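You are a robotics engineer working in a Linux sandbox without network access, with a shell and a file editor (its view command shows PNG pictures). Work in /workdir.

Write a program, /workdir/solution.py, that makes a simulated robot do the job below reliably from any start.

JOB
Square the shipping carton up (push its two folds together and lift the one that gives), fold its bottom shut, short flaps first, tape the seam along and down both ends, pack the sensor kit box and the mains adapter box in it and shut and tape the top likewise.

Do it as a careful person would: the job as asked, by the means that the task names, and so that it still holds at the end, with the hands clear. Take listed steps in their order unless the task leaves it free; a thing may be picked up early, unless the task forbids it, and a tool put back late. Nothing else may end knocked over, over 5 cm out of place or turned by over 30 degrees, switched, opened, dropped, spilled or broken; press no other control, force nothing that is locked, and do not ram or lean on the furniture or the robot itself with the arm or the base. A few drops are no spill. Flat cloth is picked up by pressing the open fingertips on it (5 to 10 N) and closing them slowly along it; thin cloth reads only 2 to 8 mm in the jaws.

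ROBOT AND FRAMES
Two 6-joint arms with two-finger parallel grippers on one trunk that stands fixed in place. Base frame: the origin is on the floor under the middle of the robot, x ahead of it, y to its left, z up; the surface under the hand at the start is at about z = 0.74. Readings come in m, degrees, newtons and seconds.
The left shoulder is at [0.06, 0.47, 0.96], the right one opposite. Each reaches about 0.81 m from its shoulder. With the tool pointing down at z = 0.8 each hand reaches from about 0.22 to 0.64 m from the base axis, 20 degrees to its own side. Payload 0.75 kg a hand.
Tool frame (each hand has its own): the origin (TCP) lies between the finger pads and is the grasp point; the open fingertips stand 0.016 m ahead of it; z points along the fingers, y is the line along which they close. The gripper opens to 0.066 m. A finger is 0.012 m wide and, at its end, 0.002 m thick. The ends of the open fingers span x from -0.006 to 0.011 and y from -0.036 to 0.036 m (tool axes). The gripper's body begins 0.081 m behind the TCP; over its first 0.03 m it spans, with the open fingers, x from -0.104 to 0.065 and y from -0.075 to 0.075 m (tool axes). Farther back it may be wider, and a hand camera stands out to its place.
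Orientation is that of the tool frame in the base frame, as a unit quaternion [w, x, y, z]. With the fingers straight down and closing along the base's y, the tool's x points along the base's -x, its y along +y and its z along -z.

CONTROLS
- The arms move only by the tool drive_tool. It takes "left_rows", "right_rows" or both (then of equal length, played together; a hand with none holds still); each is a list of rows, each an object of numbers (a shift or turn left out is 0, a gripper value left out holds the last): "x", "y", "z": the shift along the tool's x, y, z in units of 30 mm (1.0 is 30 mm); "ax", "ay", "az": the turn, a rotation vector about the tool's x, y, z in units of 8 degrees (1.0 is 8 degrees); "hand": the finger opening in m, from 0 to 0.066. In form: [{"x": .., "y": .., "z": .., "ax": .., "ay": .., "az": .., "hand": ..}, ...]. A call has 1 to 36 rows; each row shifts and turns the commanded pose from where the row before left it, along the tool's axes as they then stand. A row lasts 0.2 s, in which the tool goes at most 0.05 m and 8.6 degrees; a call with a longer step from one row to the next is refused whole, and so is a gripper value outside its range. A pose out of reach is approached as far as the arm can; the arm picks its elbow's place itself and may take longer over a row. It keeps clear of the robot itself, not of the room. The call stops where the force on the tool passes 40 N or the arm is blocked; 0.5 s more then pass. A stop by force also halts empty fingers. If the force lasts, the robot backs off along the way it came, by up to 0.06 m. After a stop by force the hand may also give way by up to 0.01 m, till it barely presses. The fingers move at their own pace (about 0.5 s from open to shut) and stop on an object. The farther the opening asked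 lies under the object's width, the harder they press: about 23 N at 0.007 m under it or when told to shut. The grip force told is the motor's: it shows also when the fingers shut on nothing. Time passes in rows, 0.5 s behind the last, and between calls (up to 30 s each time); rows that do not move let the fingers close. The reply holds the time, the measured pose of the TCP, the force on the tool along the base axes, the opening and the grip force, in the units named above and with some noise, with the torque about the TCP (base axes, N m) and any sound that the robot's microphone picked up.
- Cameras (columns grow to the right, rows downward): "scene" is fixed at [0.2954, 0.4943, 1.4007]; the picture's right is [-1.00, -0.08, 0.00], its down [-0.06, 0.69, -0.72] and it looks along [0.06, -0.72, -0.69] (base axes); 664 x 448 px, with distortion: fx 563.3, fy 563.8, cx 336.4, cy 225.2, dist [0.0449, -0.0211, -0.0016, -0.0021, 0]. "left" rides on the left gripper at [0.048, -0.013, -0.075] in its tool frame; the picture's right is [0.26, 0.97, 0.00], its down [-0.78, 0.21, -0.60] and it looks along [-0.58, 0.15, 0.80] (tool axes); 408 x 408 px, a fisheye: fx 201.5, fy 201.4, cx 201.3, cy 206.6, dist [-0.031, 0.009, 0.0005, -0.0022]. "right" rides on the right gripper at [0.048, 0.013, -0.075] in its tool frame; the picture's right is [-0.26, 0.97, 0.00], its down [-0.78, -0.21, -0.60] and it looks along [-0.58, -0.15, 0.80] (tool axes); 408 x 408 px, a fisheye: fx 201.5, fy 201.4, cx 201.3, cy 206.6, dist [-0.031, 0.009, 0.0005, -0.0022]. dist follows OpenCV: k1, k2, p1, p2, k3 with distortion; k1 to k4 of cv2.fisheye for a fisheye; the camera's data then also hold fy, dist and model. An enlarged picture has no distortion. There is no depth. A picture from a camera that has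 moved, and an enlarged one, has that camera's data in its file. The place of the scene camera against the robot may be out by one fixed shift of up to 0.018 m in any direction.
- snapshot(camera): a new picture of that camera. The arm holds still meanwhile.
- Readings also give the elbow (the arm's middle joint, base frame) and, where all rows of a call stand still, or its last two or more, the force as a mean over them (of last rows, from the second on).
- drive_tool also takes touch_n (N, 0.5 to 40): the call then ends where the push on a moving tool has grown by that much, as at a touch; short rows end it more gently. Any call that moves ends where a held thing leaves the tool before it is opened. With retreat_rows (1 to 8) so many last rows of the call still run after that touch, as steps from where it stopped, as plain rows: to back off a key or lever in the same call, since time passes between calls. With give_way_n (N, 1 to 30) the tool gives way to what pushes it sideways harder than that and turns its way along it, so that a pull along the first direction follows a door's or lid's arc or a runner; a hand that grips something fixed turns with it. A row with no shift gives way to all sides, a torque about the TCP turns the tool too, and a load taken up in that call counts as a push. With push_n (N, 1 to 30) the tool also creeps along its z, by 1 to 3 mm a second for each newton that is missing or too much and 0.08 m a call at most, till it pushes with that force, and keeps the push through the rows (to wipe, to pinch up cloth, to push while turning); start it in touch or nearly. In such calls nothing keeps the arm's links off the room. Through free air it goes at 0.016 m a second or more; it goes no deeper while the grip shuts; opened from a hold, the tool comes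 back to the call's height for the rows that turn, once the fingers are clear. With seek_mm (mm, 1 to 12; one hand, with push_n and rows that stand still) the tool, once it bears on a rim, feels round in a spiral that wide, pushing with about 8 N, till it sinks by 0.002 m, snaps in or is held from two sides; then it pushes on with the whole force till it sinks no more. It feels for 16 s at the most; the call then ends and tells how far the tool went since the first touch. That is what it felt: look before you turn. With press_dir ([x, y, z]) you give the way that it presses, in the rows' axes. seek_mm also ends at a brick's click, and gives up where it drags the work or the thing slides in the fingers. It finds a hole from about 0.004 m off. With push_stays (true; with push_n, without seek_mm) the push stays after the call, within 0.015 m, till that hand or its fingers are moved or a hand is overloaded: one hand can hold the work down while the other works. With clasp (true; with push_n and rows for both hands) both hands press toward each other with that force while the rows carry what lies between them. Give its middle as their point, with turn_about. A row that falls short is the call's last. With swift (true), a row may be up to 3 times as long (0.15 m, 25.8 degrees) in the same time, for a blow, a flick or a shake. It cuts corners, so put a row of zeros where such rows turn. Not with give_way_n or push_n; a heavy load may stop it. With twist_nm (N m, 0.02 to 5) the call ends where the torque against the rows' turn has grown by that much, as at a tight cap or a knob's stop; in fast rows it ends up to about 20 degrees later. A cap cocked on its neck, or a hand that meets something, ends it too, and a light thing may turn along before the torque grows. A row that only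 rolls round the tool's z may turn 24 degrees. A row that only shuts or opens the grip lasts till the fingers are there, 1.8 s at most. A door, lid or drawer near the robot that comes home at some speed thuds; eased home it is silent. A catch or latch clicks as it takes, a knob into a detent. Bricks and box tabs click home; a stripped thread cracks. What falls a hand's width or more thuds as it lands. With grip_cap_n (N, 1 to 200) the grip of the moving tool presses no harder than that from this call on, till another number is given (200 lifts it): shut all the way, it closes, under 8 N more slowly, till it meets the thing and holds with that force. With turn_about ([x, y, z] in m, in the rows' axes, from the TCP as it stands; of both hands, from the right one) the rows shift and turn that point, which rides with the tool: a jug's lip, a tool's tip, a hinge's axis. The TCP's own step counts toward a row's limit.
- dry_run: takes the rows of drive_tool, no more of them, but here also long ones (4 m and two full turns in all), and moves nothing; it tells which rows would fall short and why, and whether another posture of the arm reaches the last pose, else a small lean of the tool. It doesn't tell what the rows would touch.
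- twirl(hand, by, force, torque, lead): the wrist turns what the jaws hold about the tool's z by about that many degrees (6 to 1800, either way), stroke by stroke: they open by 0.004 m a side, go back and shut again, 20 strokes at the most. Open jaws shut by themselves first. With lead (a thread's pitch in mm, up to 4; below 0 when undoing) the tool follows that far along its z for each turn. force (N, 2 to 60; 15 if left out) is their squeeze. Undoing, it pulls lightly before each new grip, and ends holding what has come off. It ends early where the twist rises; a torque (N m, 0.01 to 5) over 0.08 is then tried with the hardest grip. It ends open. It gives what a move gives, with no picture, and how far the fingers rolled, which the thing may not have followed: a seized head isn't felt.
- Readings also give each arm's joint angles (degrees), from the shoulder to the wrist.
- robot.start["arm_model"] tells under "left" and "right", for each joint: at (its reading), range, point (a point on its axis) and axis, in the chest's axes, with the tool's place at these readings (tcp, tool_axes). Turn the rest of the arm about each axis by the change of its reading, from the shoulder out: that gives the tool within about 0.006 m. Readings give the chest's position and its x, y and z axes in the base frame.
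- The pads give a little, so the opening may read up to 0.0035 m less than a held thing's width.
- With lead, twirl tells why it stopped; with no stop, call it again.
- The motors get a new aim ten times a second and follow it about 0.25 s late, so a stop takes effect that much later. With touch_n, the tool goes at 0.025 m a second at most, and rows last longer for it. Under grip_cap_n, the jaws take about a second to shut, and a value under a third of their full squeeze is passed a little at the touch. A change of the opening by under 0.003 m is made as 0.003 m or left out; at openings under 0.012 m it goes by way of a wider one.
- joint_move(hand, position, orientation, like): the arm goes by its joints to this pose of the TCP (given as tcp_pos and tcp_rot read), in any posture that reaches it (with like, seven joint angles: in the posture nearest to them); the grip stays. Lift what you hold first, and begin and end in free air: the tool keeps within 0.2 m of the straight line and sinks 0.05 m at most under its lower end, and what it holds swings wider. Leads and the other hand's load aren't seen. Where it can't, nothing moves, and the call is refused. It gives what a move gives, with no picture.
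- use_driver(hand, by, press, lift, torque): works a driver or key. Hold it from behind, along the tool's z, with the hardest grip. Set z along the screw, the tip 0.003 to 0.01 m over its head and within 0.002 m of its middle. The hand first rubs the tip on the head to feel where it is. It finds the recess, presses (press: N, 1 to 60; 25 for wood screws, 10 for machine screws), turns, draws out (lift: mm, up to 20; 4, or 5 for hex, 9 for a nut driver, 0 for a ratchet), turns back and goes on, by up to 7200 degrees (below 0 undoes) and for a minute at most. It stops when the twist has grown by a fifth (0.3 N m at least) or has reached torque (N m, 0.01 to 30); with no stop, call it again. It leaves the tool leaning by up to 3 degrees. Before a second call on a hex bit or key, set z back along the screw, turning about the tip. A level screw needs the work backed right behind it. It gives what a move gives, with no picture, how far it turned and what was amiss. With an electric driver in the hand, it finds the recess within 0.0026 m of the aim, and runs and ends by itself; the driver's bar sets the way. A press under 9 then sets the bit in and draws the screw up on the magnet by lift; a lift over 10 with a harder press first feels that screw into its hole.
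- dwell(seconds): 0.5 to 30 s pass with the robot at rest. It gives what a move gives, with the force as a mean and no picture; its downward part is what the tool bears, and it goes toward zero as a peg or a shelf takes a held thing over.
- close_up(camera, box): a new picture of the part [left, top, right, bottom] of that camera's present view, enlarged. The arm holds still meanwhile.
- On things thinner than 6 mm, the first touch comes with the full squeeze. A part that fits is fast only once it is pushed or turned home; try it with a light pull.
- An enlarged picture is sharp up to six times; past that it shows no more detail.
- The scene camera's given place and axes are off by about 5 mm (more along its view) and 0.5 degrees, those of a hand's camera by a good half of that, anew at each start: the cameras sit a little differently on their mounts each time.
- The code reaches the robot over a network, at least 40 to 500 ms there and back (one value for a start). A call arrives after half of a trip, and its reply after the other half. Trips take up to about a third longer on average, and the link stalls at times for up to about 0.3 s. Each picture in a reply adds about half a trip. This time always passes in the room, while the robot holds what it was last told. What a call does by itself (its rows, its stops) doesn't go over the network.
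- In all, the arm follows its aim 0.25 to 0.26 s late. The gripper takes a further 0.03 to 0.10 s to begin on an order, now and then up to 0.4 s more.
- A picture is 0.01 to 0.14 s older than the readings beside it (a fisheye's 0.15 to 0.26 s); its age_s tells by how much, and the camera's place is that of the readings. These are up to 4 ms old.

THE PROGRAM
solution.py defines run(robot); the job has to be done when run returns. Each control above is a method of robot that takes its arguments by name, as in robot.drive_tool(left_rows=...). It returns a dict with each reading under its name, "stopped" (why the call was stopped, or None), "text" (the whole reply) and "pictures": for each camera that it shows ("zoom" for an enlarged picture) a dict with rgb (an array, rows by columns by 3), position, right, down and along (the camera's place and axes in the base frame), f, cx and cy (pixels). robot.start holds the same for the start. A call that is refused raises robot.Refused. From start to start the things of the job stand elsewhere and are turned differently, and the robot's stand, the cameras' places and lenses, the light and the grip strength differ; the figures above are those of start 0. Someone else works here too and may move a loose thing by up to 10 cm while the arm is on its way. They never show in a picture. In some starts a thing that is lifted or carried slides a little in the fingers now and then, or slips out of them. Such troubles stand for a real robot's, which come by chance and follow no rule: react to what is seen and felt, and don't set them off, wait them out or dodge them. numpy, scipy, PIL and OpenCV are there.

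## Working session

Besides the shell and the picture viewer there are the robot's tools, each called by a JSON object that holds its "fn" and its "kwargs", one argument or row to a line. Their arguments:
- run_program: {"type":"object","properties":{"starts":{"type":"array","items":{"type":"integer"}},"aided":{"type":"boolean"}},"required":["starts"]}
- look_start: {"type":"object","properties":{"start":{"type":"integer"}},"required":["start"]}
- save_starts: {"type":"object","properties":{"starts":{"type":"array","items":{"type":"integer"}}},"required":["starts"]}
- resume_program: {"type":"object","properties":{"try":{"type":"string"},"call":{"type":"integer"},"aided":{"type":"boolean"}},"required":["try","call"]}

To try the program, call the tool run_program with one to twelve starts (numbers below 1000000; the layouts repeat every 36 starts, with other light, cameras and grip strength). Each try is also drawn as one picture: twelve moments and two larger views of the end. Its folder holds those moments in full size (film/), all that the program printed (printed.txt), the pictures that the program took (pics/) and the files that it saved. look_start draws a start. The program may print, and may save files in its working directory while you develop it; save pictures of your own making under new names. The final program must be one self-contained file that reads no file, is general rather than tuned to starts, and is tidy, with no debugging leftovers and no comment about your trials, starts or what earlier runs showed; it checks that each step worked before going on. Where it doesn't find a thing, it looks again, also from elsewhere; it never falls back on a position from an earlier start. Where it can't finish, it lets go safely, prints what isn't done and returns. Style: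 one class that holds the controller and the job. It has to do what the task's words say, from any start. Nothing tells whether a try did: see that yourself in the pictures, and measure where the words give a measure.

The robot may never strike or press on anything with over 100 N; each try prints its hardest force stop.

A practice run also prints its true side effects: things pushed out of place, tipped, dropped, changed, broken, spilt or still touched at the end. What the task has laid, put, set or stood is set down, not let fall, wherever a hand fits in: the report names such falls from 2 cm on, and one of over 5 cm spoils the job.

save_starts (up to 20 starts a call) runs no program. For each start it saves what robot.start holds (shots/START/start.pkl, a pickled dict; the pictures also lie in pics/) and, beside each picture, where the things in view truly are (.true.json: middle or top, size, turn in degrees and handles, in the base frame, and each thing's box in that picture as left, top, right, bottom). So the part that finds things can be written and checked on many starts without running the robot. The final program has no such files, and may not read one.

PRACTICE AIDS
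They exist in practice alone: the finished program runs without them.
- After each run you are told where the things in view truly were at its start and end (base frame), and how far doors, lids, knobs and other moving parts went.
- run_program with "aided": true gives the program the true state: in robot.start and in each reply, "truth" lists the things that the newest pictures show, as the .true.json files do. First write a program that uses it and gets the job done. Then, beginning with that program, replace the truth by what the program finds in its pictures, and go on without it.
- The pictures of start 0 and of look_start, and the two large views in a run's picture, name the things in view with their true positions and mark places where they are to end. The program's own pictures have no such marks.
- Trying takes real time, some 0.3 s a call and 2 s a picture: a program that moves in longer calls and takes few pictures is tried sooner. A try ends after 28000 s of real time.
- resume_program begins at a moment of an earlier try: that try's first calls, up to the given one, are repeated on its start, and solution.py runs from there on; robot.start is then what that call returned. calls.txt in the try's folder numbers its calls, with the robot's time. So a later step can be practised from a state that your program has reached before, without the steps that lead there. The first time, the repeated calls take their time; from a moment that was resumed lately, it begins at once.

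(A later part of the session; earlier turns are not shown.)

```bash
cd /workdir; wc -l src/*.py; cat src/e_job.py
```

```text
   170 src/a_geom.py
   260 src/b_see.py
   351 src/c_arm.py
   191 src/d_sight.py
   604 src/e_job.py
   357 src/f_tape.py
  1933 total
class Job(Sight):
    def __init__(self, robot):
        super().__init__(robot)
        self.stance, self.flaps, self.shear = "flat", dict.fromkeys(FLAPS, 0.0), 0.0
        self.last_seen, self.views, self.packed = [], [], set()
        self.pitches = cycle((58, 54, 61))
        self.gun_home, self.steer, self.firmness = None, 0.0, 1.0
        self.strip_laid, self.torn, self.rips = False, False, 0

    def station(self):
        """How far ahead the carton is worked on: clear of the table's edge and of what stands at the back left."""
        fronts = [centre[0] - half[0] for name, (centre, half, _) in self.solids.items() if "clutter" in name and 0.05 < centre[1] < 0.4]
        return max(min([0.5, *fronts]) - 0.11, self.edge + 0.11)

    def middle(self):
        return vec(self.station(), 0, 90)

    # ---- the two boxes

    def grips_on(self, name):
        centre, yaw = self.things[name]
        tools = [(aim(yaw + back, pitch, roll), 1 + pitch / 45 - roll / 900) for back in (0, 180) for pitch in (90, 76, 62, 48)
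                 for roll in (0, 180)]
        return [(h, [(centre + Z * up - R[:, 2] * off, R) for up, off in ((0.012, 0.08), (0.012, 0), (0.07, 0))], merit)
                for h in HANDS for R, merit in tools]

    def come_to(self, name, choice, width=0.066, within=0.02):
        """Take a hand to the start of the way that `choice()` gives for a thing, until the thing is seen to have stayed.

        Gives the hand, and the way moved to where the thing now shows."""
        for _ in range(4):
            before, yaw = self.things[name]
            chosen = choice()
            self.stand_by(*(h for h in HANDS if chosen[0] not in (h, None)))
            (hand, way), = self.approach(chosen, grip=width).items()
            if self.recheck(name, [self.look(hand)]) < within:
                self.note("pick " + name)
                centre, now = self.things[name]
                swing = turn(2, wrap(now - yaw, 180))
                return hand, [(centre + swing @ (p - before), swing @ R) for p, R in way]
        raise Trouble(f"the {name} doesn't stay put")

    def pick(self, name, grips):
        """Lift a box by the best of the grips that `grips(name)` offers; gives the hand."""
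        hand, way = self.come_to(name, lambda: self.choose(grips(name), [name], 0.066))
        self.go(0.015, **{hand: blend(way[0], way[1], 0.6)})
        self.settle(hand)
        self.go(0.01, **{hand: way[1]})
        self.grip(**{hand: 0.03})
        if not 0.037 < self.opening(hand) < 0.059:
            self.release(hand)
            raise Trouble(f"the grip on the {name} missed")
        (p, R), (centre, yaw) = self.pose(hand), self.things[name]
        self.hold(hand, name, R.T @ (centre - p) * (1, 0, 1), way[1][1].T @ turn(2, yaw), BOX_BALLS)
        del self.solids[name]
        self.go(0.012, **{hand: way[2]})
        return hand

    def hold(self, hand, name, offset, axes, balls):
        """Note what a hand holds, and where its middle and its axes lie in the tool's frame."""
        self.held[hand] = dict(name=name, offset=offset, axes=axes, width=self.opening(hand),
                               balls=np.c_[offset + balls[:, :3] @ axes.T, balls[:, 3]])

    def drawing_choice(self, name):
        """A way to draw a box towards the middle of the table with a fingertip on its lid."""
        centre, yaw = self.things[name]
        pull = 0.08 * unit(vec(self.station(), 0.05, centre[2]) - centre)
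        ahead, options = heading(yaw) * np.sign(heading(yaw) @ pull), []
        for h, lead, swing, pitch, roll in product(HANDS, (0.15, 0.36), (0, -25, 25, -50, 50), (55, 45, 70, 39, 85), (90, -90, 0)):
            point = centre + Z * 0.02 + ahead * lead * BOXES[name][0]
            R = aim(bearing(point - self.shoulder[h]) + swing, pitch, roll)
            moves = (Z * 0.04 - 0.04 * R[:, 2], Z * 0.025, 0 * Z, pull, pull + Z * 0.04, pull + Z * 0.05 - 0.05 * R[:, 2])
            options.append((h, [tips_at(point + move, R) for move in moves], 1 - lead - 0.2 * (pitch < 40)))
        return self.choose(options, [name], 0)

    def draw_nearer(self, name):
        """Draw a box that can't be gripped where it lies into the open."""
        hand, way = self.come_to(name, partial(self.drawing_choice, name))
        centre, yaw = self.things[name]
        self.grip(**{hand: 0})
        self.go(0.012, **{hand: way[1]})
        self.go(0.008, push={hand: -5 * Z}, **{hand: way[2]})
        self.go(0.008, **{hand: way[3]})
        self.go(0.012, push={hand: np.zeros(3)}, **{hand: way[4]})
        self.note_place(name, (*(centre + way[3][0] - way[2][0])[:2], yaw))
        self.go(0.02, {hand: 0.066}, **{hand: way[5]})
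        self.recheck(name, [self.look(hand)])

    def put_on_deck(self, hand):
        name, offset, axes = (self.held[hand][key] for key in ("name", "offset", "axes"))
        spots = [vec(0.1, y, DECK + 0.02) for y in (0.085, -0.045, 0.215)]
        spots = [spot for spot in spots if all(np.linalg.norm(spot - self.things[other][0]) > 0.12 for other in BOXES if other != name)]
        options = [(hand, [(spot + Z * up - R @ offset, R) for up in (0.06, 0.003, 0.07)], 0.7 ** k)
                   for k, spot in enumerate(spots) for yaw in range(0, 360, 30) for R in [turn(2, yaw) @ axes.T]]
        way = self.approach(self.choose(options, ["load"]))[hand]
        self.go(0.008, **{hand: way[1]})
        self.release(hand)
        p, R = way[1]
        self.note_place(name, (*(p + R @ offset)[:2], bearing(R @ axes[:, 0])), DECK)
        self.go(0.015, **{hand: way[2]})
        self.stand_by(hand)

    def clear_table(self):
        """Set both boxes aside, the easier one first."""
        for name in sorted(BOXES, key=lambda name: -max(self.choose(self.grips_on(name), [name], 0.066)[3], self.drawing_choice(name)[3] / 10)):
            self.park(name)
            self.mark('parkA')

    def park(self, name):
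        """Set a box aside on the robot's deck, which clears the table and brings it within the left hand's reach."""
        if self.things[name][0][2] > DECK and self.choose(self.deck_grips(name), [name], 0.066)[0]:
            return
        for _ in range(3):
            if self.choose(self.grips_on(name), [name], 0.066)[3] > 3:
                break
            self.draw_nearer(name)
        self.put_on_deck(self.pick(name, self.grips_on))

    # ---- opening the carton

    def see_pack(self):
        centre = self.things[PACK][0]
        attitudes = [(yaw, pitch) for pitch in (70, 58) for yaw in (55, 30, 80)]
        return self.recheck(PACK, [self.watch("right", centre, attitudes, 0.24)])

    def touch_down(self, ways):
        """Press the fingertips down at their ways' second poses; gives the ways, moved to the height at which they bear."""
        self.go(0.012, **{h: (way[1][0] + Z * 0.012, way[1][1]) for h, way in ways.items()})
        self.go(0.002, push={h: -4 * Z for h in ways}, **{h: (way[1][0] - Z * 0.002, way[1][1]) for h, way in ways.items()})
        return {h: [(p + Z * (self.pose(h)[0][2] - way[1][0][2] + 0.0012), R) for p, R in way] for h, way in ways.items()}

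    def sliding_options(self, hand, goal, swing, reaches):
        """Ways for a fingertip amid a wall of the flat carton, on its hand's side, to slide the carton to a goal and turn it."""
        (centre, yaw), options = self.things[PACK], []
        side = heading(yaw) * SIDE[hand] * np.copysign(1, heading(yaw + swing / 2)[1])
        for reach, pitch, roll in product(reaches, (75, 62, 52), (90, -90)):
            points = [centre + (goal - centre) * share + turn(2, swing * share) @ side * reach + Z * 0.004 for share in np.linspace(0, 1, 4)]
            R = aim(bearing(points[2] - self.shoulder[hand]), pitch, roll)
            if points[0][0] > self.edge + 0.02:
                options.append((hand, [tips_at(p, R) for p in (points[0] + Z * 0.045, *points, points[-1] + Z * 0.05)], 1 - abs(reach - 0.12)))
        return options

    def opening_room(self, centre, yaw, pitch):
        return min(10, least(self.opening_choices(centre, yaw, pitch)))

    def line_up_pack(self, pitch):
        """Slide the flat carton under the fingertips to where it can be opened, its folds to the left and right."""
        goals = [(vec(max(self.station() - nearer, self.edge + 0.115), y, TABLE + 0.007), square)
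                 for nearer, square, y in product((0, 0.025, 0.05), (-90, -97), (-0.06, -0.045, -0.03))]
        goal, square = max(goals, key=lambda goal: min(self.opening_room(goal[0] + off, goal[1], pitch)
                                                       for off in (-0.015 * Y, 0.015 * Y, 0.01 * X)))
        if 'DRAW' in globals(): print('   goal', goal, square)
        for _ in range(7):
            self.see_pack()
            self.note("pack")
            centre, yaw = self.things[PACK]
            move, swing = goal - centre, np.clip(wrap(square - yaw), -40, 40)
            if np.linalg.norm(move) < 0.03 and abs(swing) < 9 and self.opening_room(centre, yaw, pitch) > 1:
                return
            end = goal
            choices = [self.choose(self.sliding_options(h, end, swing, (0.12, 0.145, 0.08)), [PACK, "table"], 0) for h in HANDS]
            if not all(choice[0] for choice in choices):
                end, swing = centre + move * min(1, 0.12 / np.linalg.norm(move)), 0
                choices = [self.choose([way for h in HANDS for way in self.sliding_options(h, end, 0, (0, 0.08))], [PACK, "table"], 0)]
            ways = self.touch_down(self.approach(*choices, grip=0))
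            self.go(0.01, push={h: 2 * unit(way[-2][0] - way[1][0] + 1e-6) - 3.5 * Z for h, way in ways.items()},
                    **{h: way[1:-1] for h, way in ways.items()})
            self.note("slid")
            self.go(0.012, push={h: np.zeros(3) for h in ways}, **{h: ways[h][-1] for h in ways})
            self.note_place(PACK, (*end[:2], yaw + swing))
            self.stand_by("left")
        raise Trouble("the flat carton doesn't slide into place")

    def opening_choices(self, centre, yaw, pitch):
        """Ways for the left hand to stop its fold, and for the right one to lift the other about the crease under it."""
        u, base = heading(yaw), vec(*centre[:2], TABLE)
        stops = [(-0.197, 0.06), (-0.197, 0.001), (-0.172, 0.001), (-0.22, 0.008), (-0.27, 0.04)]
        heel = (0.194, 0.011 * heading(pitch)[0], 0)
        lifts = [(0.194, 0.06, 0), heel, heel, *((*((0.04, 0.002) + 0.154 * heading(a)[:2]), a) for a, _ in OPENING), (0.035, 0.195, 100)]
        left = [("left", [tips_at(base + u * s + Z * up, aim(yaw, 42, roll)) for s, up in stops], 1) for roll in (90, -90)]
        right = [("right", [tips_at(base + u * s + Z * up, aim(yaw + 180, np.interp(angle, (12, 55, 110), (pitch, *later))))
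                            for s, up, angle in lifts], merit) for later, merit in (((78, 88), 1), ((74, 78), 0.6))]
        return self.choose(left, [PACK, "table"], 0), self.choose(right, [PACK, "table"], 0.03)

    def lift_fold(self, pitch):
        """Push the folds together and lift the right one, which gives, until the walls stand past the square.

        With its heel on the table, a finger at this pitch meets the fold on its crease, where the least force does."""
        centre, yaw = self.things[PACK]
        u, free = heading(yaw), {h: np.zeros(3) for h in HANDS}
        left, right = self.opening_choices(centre, yaw, pitch)
        lift, stop = self.touch_down({**self.approach(right, grip=0.03), **self.approach(left, grip=0)}).values()
        self.go(push=free, left=stop[1], right=lift[1])
        self.settle(*HANDS, within=0.001)
        self.go(0.003, push={"left": 3.5 * u - 2 * Z}, left=[stop[1], *stop[1:3]])
        self.go(push={"left": 4 * u - 2 * Z, "right": -4 * u}, left=[stop[2]] * 6, right=lift[2])
        spans = []
        for k, (angle, force) in enumerate(OPENING):
            along, up, _ = force * heading(angle)
            poses = {"left": stop[2]} if k < 8 else {}
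            self.go(0.008, push={"left": max(along, 1) * u - min(2.5 + k, 3) * Z, "right": -along * u - up * Z}, right=lift[k + 3], **poses)
            apart = self.tips("right") - self.tips("left")
            spans.append(np.linalg.norm(apart))
            self.note(f"pop {angle} {spans[-1]:.3f} {np.hypot(apart @ u - 2 * (LONG + SKIN), apart[2]):.3f}")
            slipped = k < 8 and np.hypot(apart @ u - 2 * (LONG + SKIN), apart[2]) < 0.125
            if slipped or (k == 4 and spans[4] > spans[1] - 0.01):
                self.go(0.01, push={"left": 3 * u - Z, "right": -3 * u}, left=stop[2], right=lift[3])
                self.go(0.01, push=free, left=stop[1::-1], right=[blend(lift[1], lift[0], 0.2), lift[0]])
                raise Trouble("the flat carton doesn't open")
            if k == 5:
                del self.solids[PACK]
                self.place_carton("lying", *(centre - u * 0.03)[:2], yaw + 180, 20)
            if k == 7:
                self.go(0.015, push={"left": free["left"]}, left=stop[-2:])
        self.go(0.02, push=free, right=lift[-1])

    def square_up(self):
        if self.stance == "flat":
            pitch = next(self.pitches)
            self.line_up_pack(pitch)
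            self.mark('lined')
            self.lift_fold(pitch)
        try:
            self.see_carton(spread=0.012, shear=12)
            require(self.shear < 50, "the carton has fallen flat again")
        except Trouble:
            self.stance, self.last_seen = "flat", []
            del self.solids["carton"]
            self.find(PACK)
            raise

    # ---- the opened carton

    def spot(self, along=0.0, across=0.0, up=0.0):
        """A point of the carton: along its seam to the left, across it to the near side, and up from its middle."""
        return self.carton[0] + self.carton[1] @ vec(along, across, up)

    def place_carton(self, stance, x, y, yaw, shear=0.0, **flaps):
        self.stance, self.place, self.shear = stance, vec(x, y, yaw), shear
        self.flaps.update(flaps)
        self.carton = centre, C = carton_frame(stance, x, y, yaw, shear if stance == "lying" else 0)
        if stance == "lying":
            self.solids["carton"] = block(centre, (2 * (LONG + abs(C[:, 1] @ C[:, 0]) * WIDE), 0.25, 2 * (centre[2] - TABLE)), turn(2, yaw))
            return
        top = centre[2] + HIGH_HINGE
        self.solids["carton"] = block((x, y, (top + TABLE) / 2), (2 * (LONG + SKIN), 2 * (WIDE + SKIN), top - TABLE), C)
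        for name, angle in self.flaps.items():
            hinge, axes = flap_frame(name, angle)
            size = (2 * abs(axes[:, 0] @ (LONG, WIDE, 0)), FLAP, 2 * SKIN)
            self.solids[name] = block(centre + C @ (hinge + axes[:, 1] * FLAP / 2), size, C @ axes)

    def carton_state(self, **flaps):
        return self.stance, np.r_[self.place, self.shear, list({**self.flaps, **flaps}.values())]
< truncated lines 261-352 >
...verted", *self.middle())
            self.see_carton(spread=0.012, shear=8)
        require(self.stance == "inverted", "the carton doesn't stand")

    def turning_choices(self, begin, end):
        return self.best_clasp([self.clasp_ways(begin, end, (0, roll), tool_roll, -0.018 * Z, (8, -8))
                                for roll, tool_roll in product((180, -180), (180, 0))])

    def shows_tape(self, view, spots):
        """Which spots (along, across, up) of the carton show more of the tape's colour than the card on both sides."""
        points = np.array([[self.spot(along, across, up) for across in (on, -0.05, 0.05)] for along, on, up in spots])
        return tints(view, points)[..., 2] @ (1, -0.5, -0.5) * in_sight(view, points[:, 0]) > 0.12

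    def is_bottom_up(self):
        """Upside down and shut or upright and open, the carton has the same outline; its tape tells which it is."""
        before = self.carton_state()
        self.place_carton("inverted", *self.place, **dict.fromkeys(FLAPS, 90.0))
        if np.any([self.shows_tape(view, SEAM) for view in self.views], 0).mean() < 0.6:
            self.place_carton("upright", *self.place, **dict(zip(FLAPS, before[1][4:] * (before[0] == "upright"))))
        self.last_seen = [self.carton_state()]
        return self.stance == "inverted"

    def turn_over(self):
        if self.is_bottom_up():
            places = [self.middle() + (-nearer, left, 0) for nearer, left in ((0, 0), (0, 0.025), (0.02, 0.025), (0.02, 0.05))]
            place = max(places, key=lambda place: min(least(self.turning_choices(place - (0, 0.012, 0), place)), 8))
            self.carry(place, 0.015)
            self.clasp(self.turning_choices(self.place, place), 0.05, 6)
            self.place_carton("upright", *place, **dict.fromkeys(FLAPS, 0.0))
            self.last_seen = []
            self.see_carton(spread=0.012)
        require(not self.is_bottom_up(), "the carton is still upside down")

    def carry_choices(self, start, end, lift):
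        """Ways to move the carton between two fingertips. These grip the card when they meet it squarely or at a wide slant."""
        stages = [(0, 0.03, 0.04), (0, 0, 0.03), (0, 0, 0)] + [(share, lift, 0) for share in np.linspace(0, 1, 4)]
        stages += [(1, 0.001, 0), (1, 0.001, 0.03), (1, 0.04, 0.05)]
        frames = [(*carton_frame(self.stance, *(start + (end - start) * share)), up, off) for share, up, off in stages]
        attitudes = list(product((0, 25, -25, 50, -50), (90, -90)))
        return [self.on_carton(h, [[tips_at(p + C @ (SIDE[h] * (LONG + SKIN + off), 0, 0.015 + up),
                                            C @ turn(0, cant) @ aim(90 + 90 * SIDE[h], 51, roll)) for p, C, up, off in frames]
                                   for cant, roll in attitudes], 0, [1 - abs(cant) / 200 for cant, _ in attitudes])
                for h in HANDS]

    def carry(self, end, within=0.012):
        """Move the carton to a place (x, y, yaw); once it is packed, it slides."""
        for _ in range(3):
            if np.linalg.norm((self.place - end) * (1, 1, 0.003)) < within:
                return
            self.clasp(self.carry_choices(self.place, vec(*end), 0.015 * (self.stance == "inverted")), 0, 4.5)
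            self.place_carton(self.stance, *end)
            self.see_carton()

    # ---- flaps

    def on_flap(self, name, angle, radius, off=0.0):
        """A point off the outer face of an upper flap that is folded in by `angle`, and the way to push it in."""
        hinge, axes = flap_frame(name, angle)
        return self.spot(*(hinge + axes @ (0, radius, SKIN + off))), -self.carton[1] @ axes[:, 2]

    def crease_choice(self, hand):
        """A way to fold a short flap right down with one finger and pinch it against its wall, so that it stays."""
        t, w = self.carton[1].T[:2]
        out = t * SIDE[hand]
        stages = [(0, 0.035, 22)] + [(a, 0.002, lean) for a, lean in zip(SHORT_FOLD, (22, 20, 16, 12, 8, 8))]
        ways = []
        for pitch in (72, 64):
            way = []
            for angle, off, lean in stages:
                R = rotation(np.cross(Z, out) * np.radians(lean)) @ aim(bearing(-w), pitch)
                finger = R[:, 1] * np.sign(R[:, 1] @ out) * 0.034
                way.append(tips_at(self.on_flap(hand, angle, 0.045, off)[0] - w * 0.035 + finger, R))
            pinch = tips_at(self.spot(SIDE[hand] * (LONG - 0.002), -0.035, LOW_HINGE - 0.024), R)
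            ways.append(way + [pinch, (pinch[0] + Z * 0.07 + out * 0.015, R), (pinch[0] + Z * 0.13 + out * 0.06, R)])
        return self.from_above(hand, ways, 0.066, [1, 0.8])

    def reach_flaps(self, **flaps):
        """Bring hands to flaps, each given as its name and its (angle, radius, distance off) stages; gives their ways.

        Closed fingertips come from their own side; two open ones on the near flap keep the carton from turning."""
        t, w = self.carton[1].T[:2]
        ways = {}
        for hand, (name, stages) in flaps.items():
            points = np.array([self.on_flap(name, *stage)[0] for stage in stages])
            outside, yaw, width = np.sign(stages[0][2]), bearing(-SIDE[hand] * t), 0
            if name in HANDS:
                points, attitudes = points - 0.035 * w, product(yaw + vec(0, 12, -12), (42, 34), (90, -90))
            elif name == "near" and outside > 0:
                points, attitudes, width = points + 0.014 * t, product([bearing(-w)], (30, 38)), 0.066
            else:
                attitudes = product(yaw + outside * vec(12, 0, -15), (62, 55, 46) if outside > 0 else (60, 57))
            options = [[tips_at(p, aim(*attitude)) for p in points] for attitude in attitudes]
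            choice = self.from_above(hand, options, width, [0.95 ** k for k in range(len(options))])
            ways.update(self.descend(choice, grip=width))
        return ways

    def back(self, hand, wall):
        """Put a hand against a wall, so that the carton can't slide away from the other; gives the way off."""
        off = 0.007 if wall == "far" else 0.001
        clear, backing = self.reach_flaps(**{hand: (wall, [(0, -0.014, 0.035), (0, -0.014, off)])})[hand]
        self.go(0.008, **{hand: backing})
        return {hand: [clear, (clear[0] + Z * 0.05, clear[1])]}

    def fold(self, ways, names, angles, force):
        """Go on through the hands' ways, pushing flaps through a row of angles; a hand without a flap pushes back."""
        push = {h: np.array([force * min(k, 1) * self.on_flap(names[h], min(angle, 90), 0)[1] for k, angle in enumerate(angles)])
                for h in names}
        self.go(0.01, **{h: ways[h][1] for h in ways})
        self.note("fold 0")
        ways = {h: ways[h][1:len(angles) + 1] for h in ways}
        for h, mate in zip(HANDS, HANDS[::-1]):
            if h not in names:
                share = 0.5 if self.push[h].any() else 1
                ways[h], push[h] = ways.get(h, [self.goal(h)] * len(angles)), self.push[h] - push[mate] * (share, share, 0)
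        self.go(0.009, push=push, **ways)
        self.note("fold end")

    def crease(self, *hands):
        """Fold short flaps right down, and keep them pinched against their walls; gives the ways off."""
        ways = {}
        for h in hands:
            ways.update(self.descend(self.crease_choice(h), grip=0.066))
        self.fold(ways, {h: h for h in hands}, SHORT_FOLD, 3.5)
        self.go(0.01, push={h: np.zeros(3) for h in hands}, **{h: ways[h][-3] for h in hands})
        self.note("short down")
        down = [h for h in hands if self.pose(h)[0][2] - self.goal(h)[0][2] < 0.015]
        if down:
            self.grip(**dict.fromkeys(down, 0.004))
        self.note("pinched")
        self.place_carton(self.stance, *self.place, **{h: 98 if h in down else 30 for h in hands})
        self.last_seen = []
        off = {h: ways[h][-2:] for h in hands}
        if len(down) < len(hands):
            self.unpinch(off)
            raise Trouble("a short flap didn't go down")
        return off

    def unpinch(self, ways):
        self.grip(**dict.fromkeys(ways, 0.066))
        self.go(0.02, **ways)

    def fold_flap(self, hand, name, last=90):
        """Fold a flap down and stay on it, pressing the carton to the table; gives the way off."""
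        radius = 0.042 if name in HANDS else 0.046 if name == "near" and self.flaps[name] > 32 else 0.057
        lead = 0.01 * (name == "near")
        angles = np.linspace(np.clip(self.flaps[name] - 15, -12, 20), last, 6)
        stages = [(angles[0], 0.04 - 0.001 * min(self.flaps[name], 0)), (angles[0], 0.004)]
        stages += [(a, 0.004 - lead * heading(a)[0]) for a in angles[1:]] + [(65, 0.005), (40, 0.015), (25, 0.05)]
        ways = self.reach_flaps(**{hand: (name, [(angle, radius, off) for angle, off in stages])})
        self.fold(ways, {hand: name}, angles, 3.5 + 100 * lead)
        self.go(push={hand: -8 * Z}, **{hand: [self.goal(hand)] * 2})
        self.place_carton(self.stance, *self.place, **{name: last})
        self.note("long down")
        return {hand: ways[hand][-3:]}

    def crease_backed(self, hand):
        """Crease one short flap while the other hand backs the other end; gives the way off."""
        mate = HANDS[hand == "left"]
        backing, off = self.back(mate, mate), self.crease(hand)
        self.go(0.015, push={mate: np.zeros(3)}, **backing)
        return off

    def let_up(self, ways, hand, name):
        """Leave a long flap, which springs back halfway, and check that the hand had it right down."""
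        tips = self.tips(hand)
        self.go(0.012, push={h: np.zeros(3) for h in ways}, **ways)
        self.place_carton(self.stance, *self.place, **{n: 50 for n in ("near", "far") if self.flaps[n] > 80})
        self.last_seen = []
        self.see_carton()
        _, across, up = (tips - self.carton[0]) @ self.carton[1]
        if 'DRAW' in globals(): print('   let up', name, round(1000 * (WIDE - across * FLAPS[name][1])), round(1000 * (up - HIGH_HINGE)))
        down = np.degrees(np.arctan2(WIDE - across * FLAPS[name][1], max(up - HIGH_HINGE - 0.006, 0.008))) > 62
        self.place_carton(self.stance, *self.place, **{name: 50 if down else 15})
        self.last_seen = []
        require(down, f"the {name} flap didn't go down")

    def folded(self, *names):
        return all(self.flaps[name] > (68 if name in HANDS else 41) for name in names)

    def shut_bottom(self):
        """The empty carton slides easily, so one hand always works against the other."""
        if standing := [h for h in HANDS if not self.folded(h)]:
            self.carry(self.middle(), 0.025)
            self.unpinch(self.crease(*HANDS) if len(standing) == 2 else self.crease_backed(*standing))
            self.see_carton()
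            self.mark('short')
        require(self.folded(*HANDS), "a short flap stands out")
        for hand, name, mate, wall in (("right", "far", "left", "near"), ("left", "near", "right", "far")):
            if not self.folded(name):
                self.carry(self.middle(), 0.025)
                self.let_up({**self.back(mate, wall), **self.fold_flap(hand, name)}, hand, name)

    def shut_top(self):
        """Over the boxes the right flap can't be creased, so it is held until the near flap keeps it in."""
        if self.flaps["near"] < 32:
            self.carry(self.middle(), 0.025)
            if max(self.flaps["near"], self.flaps["far"]) > 10:
                self.splay_long_flaps()
            off = self.crease_backed("left")
            self.fold_flap("right", "right", 116)
            self.unpinch(off)
            off = self.fold_flap("left", "near")
            self.shift(0.012, right=0.04 * Z - 0.06 * self.carton[1][:, 0])
            self.place_carton(self.stance, *self.place, right=90)
            self.let_up(off, "left", "near")
            self.mark('near')
        if not self.folded("near", "far"):
            self.carry(self.middle(), 0.04)
            self.let_up({**self.fold_flap("left", "near"), **self.fold_flap("right", "far")}, "right", "far")

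    def splay_long_flaps(self):
        """Bend each long flap outwards, so that a hand fits into the carton; the other hand bears low on the other flap."""
        names, angles, rests = {"left": "near", "right": "far"}, (0, -25, -50, -72), {"left": self.flaps["near"], "right": -30}
        bending = [(angle, 0.052, -0.007) for angle in angles] + [(-20, 0.052, -0.03)]
        backing = {h: [(rests[h] - give, 0.034, -0.006) for give in (0, 14, 22, 14)] for h in HANDS}
        ways = self.reach_flaps(**{h: (name, [(max(self.flaps[name], 0), 0.052, -0.03), *bending, *backing[h]]) for h, name in names.items()})
        for hand, mate in (HANDS[::-1], HANDS):
            self.fold({hand: ways[hand], mate: ways[mate][-5:]}, {hand: names[hand]}, angles, -3)
            self.go(0.012, push={h: np.zeros(3) for h in HANDS}, **{h: ways[h][-5] for h in HANDS})
        self.shift(0.02, **{h: Z * 0.06 + SIDE[h] * 0.02 * self.carton[1][:, 0] for h in HANDS})
        self.place_carton(self.stance, *self.place, near=-32, far=-32)
        self.see_carton()

    # ---- packing

    def deck_grips(self, name):
        centre, yaw = self.things[name]
        return [("left", [(centre + Z * up, aim(yaw + back, 83)) for up in (0.09, 0.021, 0.08)], 1) for back in (0, 180)]

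    def is_packed(self, name):
        centre, C = self.carton
        return np.all(abs((self.things[name][0] - centre) @ C)[:2] < (LONG, WIDE))

    def pack(self, name):
        """Take a box from the deck and set it down in the carton, across the seam."""
        if not self.is_packed(name):
            self.park(name)
            self.carry(self.middle(), 0.025)
            if max(self.flaps["near"], self.flaps["far"]) > -18:
                self.splay_long_flaps()
            require(max(self.flaps["near"], self.flaps["far"]) < -18, "the long flaps don't stay open")
            self.pick(name, self.deck_grips)
            self.confirm_carton("right")
            w, way = self.carton[1][:, 1], []
            for along, height, lean in SET_DOWN[name]:
                R = rotation(w * np.radians(lean)) @ aim(bearing(-w), 83)
                way.append((vec(*self.spot(along)[:2], TABLE + height) - R @ self.held["left"]["offset"], R))
            self.approach(self.choose([("left", way, 1)], ["load", "carton", *FLAPS], 0.066))
            for pose in way[1:]:
                self.go(0.008, left=pose)
                self.note("lower " + name)
                require(self.pose("left")[0][2] - pose[0][2] < 0.02, f"the {name} doesn't go down into the carton")
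            self.release("left")
            self.note_place(name, (*self.spot(along)[:2], bearing(w)))
            self.go(0.01, left=way[-2::-1])
            self.recheck(name, [self.look("left")], 0.36)
            self.see_carton()
            require(self.is_packed(name), f"the {name} isn't in the carton")
        del self.solids[name]
        self.packed.add(name)
```

```bash
cd /workdir; cat src/c_arm.py
```

```text
class Arms:
    def __init__(self, robot):
        self.robot = robot
        self.state = robot.start
        self.shoulder = {h: vec(0.06, 0.47 * SIDE[h], 0.96) for h in HANDS}
        self.offset = {h: np.zeros(6) for h in HANDS}
        self.command = {h: self.reading(h)[1] for h in HANDS}
        self.in_step = {h: False for h in HANDS}
        self.target = {h: self.joints(h) for h in HANDS}
        self.bias = {h: np.zeros(6) for h in HANDS}
        self.trend = {h: np.zeros(6) for h in HANDS}
        self.push = {h: np.zeros(3) for h in HANDS}
        self.working_point = {h: TIP * Z for h in HANDS}
        self.solids = {"deck": block((-0.13, 0, DECK - 0.2), (0.6, 1.6, 0.4))}
        self.held = {}
        self.bumps = {h: [] for h in HANDS}
        self.heard = ""
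        self.random = np.random.default_rng(0)

    # ---- readings

    def call(self, name, **arguments):
        reply = getattr(self.robot, name)(**arguments)
        if "left_tcp_pos" in reply:
            self.state = reply
        self.heard += reply["text"].partition("heard:")[2].partition("\n")[0]
        for h in HANDS if reply.get("stopped") else ():
            self.push[h] = np.zeros(3)
            self.start_over(h, np.zeros(6))
        return reply

    def start_over(self, hand, lead):
        """Go on from where the arm is, its command taken to lie `lead` degrees from its joints' readings."""
        self.target[hand], self.command[hand] = self.joints(hand), self.forward(hand, self.reading(hand)[0] + lead)
        self.bias[hand], self.in_step[hand] = np.zeros(6), False

    def reading(self, hand):
        """The joint angles and the tool's pose as the motors tell them."""
        w, x, y, z = self.state[hand + "_tcp_rot"]
        pose = vec(*self.state[hand + "_tcp_pos"]), Rotation.from_quat([x, y, z, w]).as_matrix()
        return vec(*self.state[hand + "_joint angles"])[JOINTS], pose

    def corrected(self, hand, q, pose):
        """The tool's true pose at a reading, by the joint offsets that the calibration has found."""
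        (p0, R0), (p1, R1) = self.forward(hand, q), self.forward(hand, q + self.offset[hand])
        return pose[0] + p1 - p0, R1 @ R0.T @ pose[1]

    def pose(self, hand):
        return self.corrected(hand, *self.reading(hand))

    def tips(self, hand):
        p, R = self.pose(hand)
        return p + TIP * R[:, 2]

    def joints(self, hand):
        return self.reading(hand)[0] + self.offset[hand]

    def opening(self, hand):
        return self.state[hand + "_grip_width"]

    def has_lost(self, hand):
        return hand in self.held and self.opening(hand) < self.held[hand]["width"] - 0.006

    def goal(self, hand):
        return self.forward(hand, self.target[hand])

    # ---- kinematics

    def links(self, hand, q):
        """Elbow, wrist, TCP, tool axes and joint axes for one set of joint angles or an array of them."""
        q = np.asarray(q, float)
        s = -SIDE[hand]
        R1 = turn(2, s * q[..., 0])
        R2 = R1 @ turn(1, q[..., 1])
        R3 = R2 @ turn(1, q[..., 2])
        R4 = R3 @ turn(2, s * q[..., 3])
        R = R4 @ turn(1, q[..., 4]) @ turn(2, s * q[..., 5])
        elbow = self.shoulder[hand] + R2 @ ELBOW
        wrist = elbow + FOREARM * R3[..., 2]
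        axes = [s * R1[..., 2], R1[..., 1], R1[..., 1], s * R3[..., 2], R4[..., 1], s * R[..., 2]]
        return elbow, wrist, wrist + HAND * R[..., 2], R, axes

    def forward(self, hand, q):
        return self.links(hand, q)[2:4]

    def levers(self, hand, q, point):
        """For each joint, its axis and how far it shifts a point of the tool per radian."""
        elbow, wrist, tcp, R, axes = self.links(hand, q)
        pivots = np.array([self.shoulder[hand]] * 2 + [elbow] + [wrist] * 3)
        return np.array(axes), np.cross(axes, tcp + R @ point - pivots)

    def yielding(self, hand, q, force):
        """How far the soft joints give (degrees) when the hand's working point presses with a force."""
        return np.degrees(self.levers(hand, q, self.working_point[hand])[1] @ force / STIFFNESS)

    def spare(self, hand, q):
        """How many degrees joint angles keep from the joints' limits and from a straight wrist or elbow."""
        q = q - self.offset[hand]
        return min((q - LOW).min(), (HIGH - q).min(), np.abs(q[..., 4]).min() - 8, (q[..., 2].min() - 21) / 2.5)

    def inverse(self, hand, pose, bend):
        """Joint angles for a pose with the wrist bent to the side `bend` (+1 or -1); None if out of reach."""
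        p, R = pose
        s = -SIDE[hand]
        w = p - HAND * R[:, 2] - self.shoulder[hand]
        upper, lean = np.linalg.norm(ELBOW), np.arctan2(ELBOW[0], ELBOW[2])
        c = (w @ w - upper ** 2 - FOREARM ** 2) / (2 * upper * FOREARM)
        if abs(c) > 0.99:
            return None
        e = np.arccos(c)
        q2 = np.arctan2(np.hypot(w[0], w[1]), w[2]) - np.arctan2(FOREARM * np.sin(e), upper + FOREARM * c) - lean
        M = (turn(2, bearing(w)) @ turn(1, np.degrees(q2 + e + lean))).T @ R
        q = np.degrees([s * np.arctan2(w[1], w[0]), q2, e + lean,
                        s * np.arctan2(bend * M[1, 2], bend * M[0, 2]),
                        bend * np.arccos(np.clip(M[2, 2], -1, 1)),
                        s * np.arctan2(bend * M[2, 1], -bend * M[2, 0])])
        return q if self.spare(hand, q) >= 0 else None

    def follow(self, hand, poses, bend):
        """Joint angles along a row of close poses; None if the wrist would jump or a pose is out of reach."""
        path = []
        for pose in poses:
            q = self.inverse(hand, pose, bend)
            if q is None or (path and np.abs(q - path[-1]).max() > 60):
                return None
            path.append(q)

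    # ---- keeping clear

    def spheres(self, hand, q, width=None, loaded=True):
        """Balls that cover the hand, its load and the arm: centres (..., n, 3) and radii."""
        y = (self.opening(hand) if width is None else width) / 2
        fingers = [(0, s * (y + out), z, r) for s in (-1, 1)
                   for out, z, r in ((0.001, 0.009, 0.007), (0.004, -0.008, 0.011), (0.008, -0.03, 0.017),
                                     (0.012, -0.058, 0.024))]
        body = [(0, -0.056, -0.092, 0.021), (0, 0.056, -0.092, 0.021), (0, 0, -0.1, 0.035),
                (0.047, -0.013 * SIDE[hand], -0.088, 0.02), (-0.08, 0, -0.1, 0.028), (-0.05, 0, -0.125, 0.028),
                (0, 0, -0.15, 0.035)]
        local = np.vstack([fingers, body, *([self.held[hand]["balls"]] if loaded and hand in self.held else [])])
        elbow, wrist, tcp, R, _ = self.links(hand, q)
        tool = tcp[..., None, :] + np.einsum("...ij,nj->...ni", R, local[:, :3])
        arm = [wrist + (elbow - wrist) * t for t in np.linspace(0, 1, 6)]
        arm += [elbow + (self.shoulder[hand] - elbow) * t for t in (0.25, 0.5, 0.75, 1)]
        return np.concatenate([tool, np.stack(arm, -2)], -2), np.r_[local[:, 3], [0.038] * 6, [0.05] * 4]

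    def clearance(self, hand, q, ignore=(), width=None):
        """The least distance of the arm at each set of joint angles from the known things and from the robot."""
        points, radii = self.spheres(hand, q, width, "load" not in ignore)
        low = slice(8 * ("table" in ignore), -2)
        gaps = [(points[..., low, 2] - TABLE - radii[low]).min(-1)]
        gaps += [(gap_to(solid, points) - radii).min(-1) for name, solid in self.solids.items() if name not in ignore]
        pairs = [(points[..., 8:-10, :], radii[8:-10], points[..., -8:, :], radii[-8:] - 0.02)]
        if "mate" not in ignore:
            mate = HANDS[hand == "left"]
            pairs.append((points, radii, *self.spheres(mate, self.target[mate])))
        for a, ra, b, rb in pairs:
            apart = np.linalg.norm(a[..., :, None, :] - b[..., None, :, :], axis=-1) - ra[:, None] - rb
            gaps.append(apart.min((-1, -2)))
        return np.min(gaps, axis=0)

    def choose(self, options, ignore=(), width=None, bends=(1, -1)):
        """Of (hand, poses, merit) options, the one that its arm goes through most freely: hand, poses, bend, score."""
        best = None, None, None, 0
        for hand, way, merit in sorted(options, key=lambda option: -option[2]):
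            for bend in bends if 12 * merit > best[3] else ():
                path = self.follow(hand, between(way), bend)
                if path is not None:
                    gap = self.clearance(hand, path, ["mate", *ignore], width).min()
                    detour = np.abs(path[0] - self.target[hand]).max() / (600 if hand in self.held else 4000)
                    bumps = sum(np.abs(path - q).max(1).min() < 12 for q in self.bumps[hand])
                    score = min(self.spare(hand, path) + 2, 1000 * gap, 12) * merit * (1 - detour) * 0.3 ** bumps
                    if score > best[3]:
                        best = hand, way, bend, score
        return best

    def route(self, hand, end):
        """Corners in joint space from where the arm is to `end`, clear of everything known."""
        start = self.target[hand]
        weight = vec(1.0, 1.0, 0.8, 0.4, 0.5, 0.25)
        ends = self.clearance(hand, np.array([start, end]))

        def free(a, b):
            q = np.linspace(a, b, int(np.abs((b - a) * weight).max() / 1.5) + 2)
            need = 0.04
            for at, gap in zip((start, end), ends):
                need = np.minimum(need, gap - 0.002 + 0.001 * np.linalg.norm((q - at) * weight, axis=1))
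            turn_with_straight_wrist = np.mean(np.abs(q[:, 4]) < 14) * abs(b[3] - a[3])
            return turn_with_straight_wrist < 20 and np.all(self.clearance(hand, q) >= need)

        line = [blend(self.forward(hand, start), self.forward(hand, end), t) for t in np.linspace(0, 1, 17)]
        arcs = (self.follow(hand, [(p + Z * lift * np.sin(np.pi * k / 16), R) for k, (p, R) in enumerate(line)], np.sign(end[4]))
                for lift in (0, 0.03, 0.06, 0.1, 0.14) if hand in self.held and start[4] * end[4] > 0)
        for corners in (*arcs, [start, end]):
            if corners is not None and all(map(free, corners, corners[1:])):
                return corners
        trees = [[(start, None)], [(end, None)]]
        for attempt in range(1500):
            mine, theirs = trees[attempt % 2], trees[1 - attempt % 2]
            base = mine[self.random.integers(len(mine))][0]
            q = base + self.random.normal(0, 12, 6) / weight + vec(0, -6, -3, 0, 0, 0)
            q = np.clip(q, np.maximum(LOW, vec(-40, -70, 20, -175, -105, -175)), HIGH)
            near = min(mine, key=lambda node: np.linalg.norm((node[0] - q) * weight))
            if not free(near[0], q):
                continue
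            mine.append((q, near))
            near = min(theirs, key=lambda node: np.linalg.norm((node[0] - q) * weight))
            if free(q, near[0]):
                halves = []
                for node in (mine[-1], near)[::1 - 2 * (attempt % 2)]:
                    halves.append([])
                    while node:
                        halves[-1].append(node[0])
                        node = node[1]
                corners = halves[0][::-1] + halves[1]
                for _ in range(40):
                    i = self.random.integers(1, len(corners) - 1) if len(corners) > 2 else 0
                    for share in (1, 0.5, 0.2) if i else ():
                        q = corners[i] + share * ((corners[i - 1] + corners[i + 1]) / 2 - corners[i])
                        if free(corners[i - 1], q) and free(q, corners[i + 1]):
                            corners[i:i + 1] = [] if share == 1 else [q]
                            break
                return corners
        raise Trouble(f"no clear way for the {hand} arm")

    # ---- moving

    def play(self, paths, grip=None, push=None, **options):
        """Run joint paths of equal length. `push` gives the force that a hand is to press with at each point."""
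        count = len(next(iter(paths.values())))
        poses = {}
        for h, path in paths.items():
            aims = []
            for q, force in zip(path, np.broadcast_to((push or {}).get(h, self.push[h]), (count, 3))):
                self.trend[h] = np.clip(self.trend[h] + (q - self.target[h]) / 0.15, -1, 1)
                self.target[h], self.push[h] = q, force
                aims.append(q - self.offset[h] + self.bias[h] + LAG * self.trend[h] - SAG + self.yielding(h, q, force))
            poses[h] = [self.command[h]] + list(zip(*self.forward(h, np.clip(aims, LOW - 1.5, HIGH + 1.5))))
        rows = {h: [] for h in paths}
        for i in range(count):
            parts = max(steps(poses[h][i], poses[h][i + 1], 0.048, 8.4) for h in paths)
            for h in paths:
                for k in range(parts):
                    (p0, R0), (p, R) = (blend(poses[h][i], poses[h][i + 1], t / parts) for t in (k, k + 1))
                    step = np.r_[R0.T @ (p - p0) / 0.03, np.degrees(rotvec(R0.T @ R)) / 8]
                    rows[h].append(dict(zip(("x", "y", "z", "ax", "ay", "az"), step.tolist())))
        for h in paths:
            self.command[h] = poses[h][-1]
            if grip and h in grip:
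                rows[h][0]["hand"] = float(grip[h])
        for first in range(0, len(rows[h]), 36):
            reply = self.call("drive_tool", **{h + "_rows": rows[h][first:first + 36] for h in rows}, **options)
            if reply["stopped"]:
                for h in paths:
                    self.bumps[h].append(self.target[h])
                raise Trouble(reply["stopped"].partition(" (the")[0])
            for h in paths:
                if self.has_lost(h):
                    raise Trouble(f"the {self.held[h]['name']} has slipped out")
            if "out of reach" in reply["text"]:
                near = all(steps(self.pose(h), self.goal(h), 0.02, 10) == 1 for h in paths)
                for h in paths:
                    self.start_over(h, self.yielding(h, self.joints(h), self.push[h]) - SAG)
                if not near:
                    raise Astray("the arm can't follow its way")
                return

    def go(self, pace=0.025, grip=None, push=None, **ways):
        """Move each named hand in straight lines through a pose or a list of poses, `pace` m a row.

        `push` gives the force that a hand is to press with at its pose, or one for each of its poses."""
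        ways = {h: [self.goal(h)] + ([way] if isinstance(way, tuple) else list(way)) for h, way in ways.items()}
        pushes = {h: [self.push[h], *np.broadcast_to((push or {}).get(h, self.push[h]), (len(way) - 1, 3))]
                  for h, way in ways.items()}
        poses, forces = {h: [] for h in ways}, {h: [] for h in ways}
        for i in range(max(map(len, ways.values())) - 1):
            legs = {h: np.minimum((i, i + 1), len(way) - 1) for h, way in ways.items()}
            parts = max(steps(ways[h][a], ways[h][b], pace, min(7, 400 * pace)) for h, (a, b) in legs.items())
            for h, (a, b) in legs.items():
                poses[h] += [blend(ways[h][a], ways[h][b], (k + 1) / parts) for k in range(parts)]
                forces[h] += list(np.linspace(pushes[h][a], pushes[h][b], parts + 1)[1:])
        paths = {h: self.follow(h, poses[h], np.sign(self.target[h][4])) for h in ways}
        require(all(path is not None for path in paths.values()), "a move lies out of reach")
        self.play(paths, grip, forces)

    def shift(self, pace=0.025, grip=None, **moves):
        """Move hands by vectors, ending any push."""
        self.go(pace, grip, {h: np.zeros(3) for h in moves},
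                **{h: (self.goal(h)[0] + move, self.goal(h)[1]) for h, move in moves.items()})

    def approach(self, *choices, grip=None, exactly=True):
        """Take hands through free air to the first poses of their chosen ways, and give the ways by hand."""
        for hand, way, bend, _ in choices:
            if hand is None:
                raise Trouble("no hand can reach")
            self.swing(hand, self.inverse(hand, way[0], bend), grip)
        if exactly:
            self.settle(*(choice[0] for choice in choices))
        return {choice[0]: choice[1] for choice in choices}

    def swing(self, hand, end, grip=None):
        """Take an arm through free air to a posture; where it strays, plan anew from there."""
        for _ in range(4):
            corners, path = self.route(hand, end), []
            for a, b in zip(corners, corners[1:]):
                fine = list(zip(*self.forward(hand, np.linspace(a, b, 21))))
                parts = max(20 * max(steps(p, q, 0.04, 7.5, whole=False) for p, q in zip(fine, fine[1:])),
                            np.abs(b - a).max() / 8)
                path += list(np.linspace(a, b, int(parts * (1.3 if hand in self.held else 1)) + 2)[1:])
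            self.bias[hand] = np.zeros(6)
            with suppress(Astray):
                self.play({hand: path}, None if grip is None else {hand: grip}, {hand: np.zeros(3)})
            if np.abs(self.joints(hand) - end).max() < 25 and np.abs(self.target[hand] - end).max() < 0.1:
                break
            self.start_over(hand, -SAG)
        else:
            raise Astray("the arm can't follow its way")
        if not self.in_step[hand] or np.linalg.norm(self.pose(hand)[0] - self.goal(hand)[0]) > 0.015:
            p, R = self.command[hand]
            x, y, z, w = Rotation.from_matrix(R).as_quat().tolist()
            with suppress(self.robot.Refused):
                self.call("joint_move", hand=hand, position=p.tolist(), orientation=[w, x, y, z],
                          like=list(self.state[hand + "_joint angles"]))
                self.in_step[hand] = True

    def settle(self, *hands, within=0.002):
        """Take out what the soft joints lag behind their aim, in free air."""
        for _ in range(4):
            off = [h for h in hands if np.linalg.norm(self.pose(h)[0] - self.goal(h)[0]) > within]
            if not off:
                break
            for h in off:
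                short = self.target[h] - self.joints(h)
                self.bias[h] = np.clip(self.bias[h] + 0.7 * short, -2, 2)
                self.trend[h] = np.clip(self.trend[h] + short / 0.2, -1, 1)
            self.play({h: [self.target[h]] * 2 for h in off})

    def grip(self, **widths):
        self.call("drive_tool", **{h + "_rows": [{"hand": float(w)}] for h, w in widths.items()})

    def release(self, hand, width=0.066):
        self.grip(**{hand: width})
        self.held.pop(hand, None)
        self.working_point[hand] = TIP * Z

    def back_off(self):
        """Draw both hands back and up from whatever they touch, as far as they can go."""
        low = sorted((h for h in HANDS if self.tips(h)[2] < TABLE + 0.22), key=lambda h: -self.tips(h)[2])
        for (back, up), h in product(((0.03, 0), (0.01, 0.025), (0, 0.03)), low):
            with suppress(Trouble):
                self.shift(0.012, **{h: up * Z - back * self.goal(h)[1][:, 2]})
```

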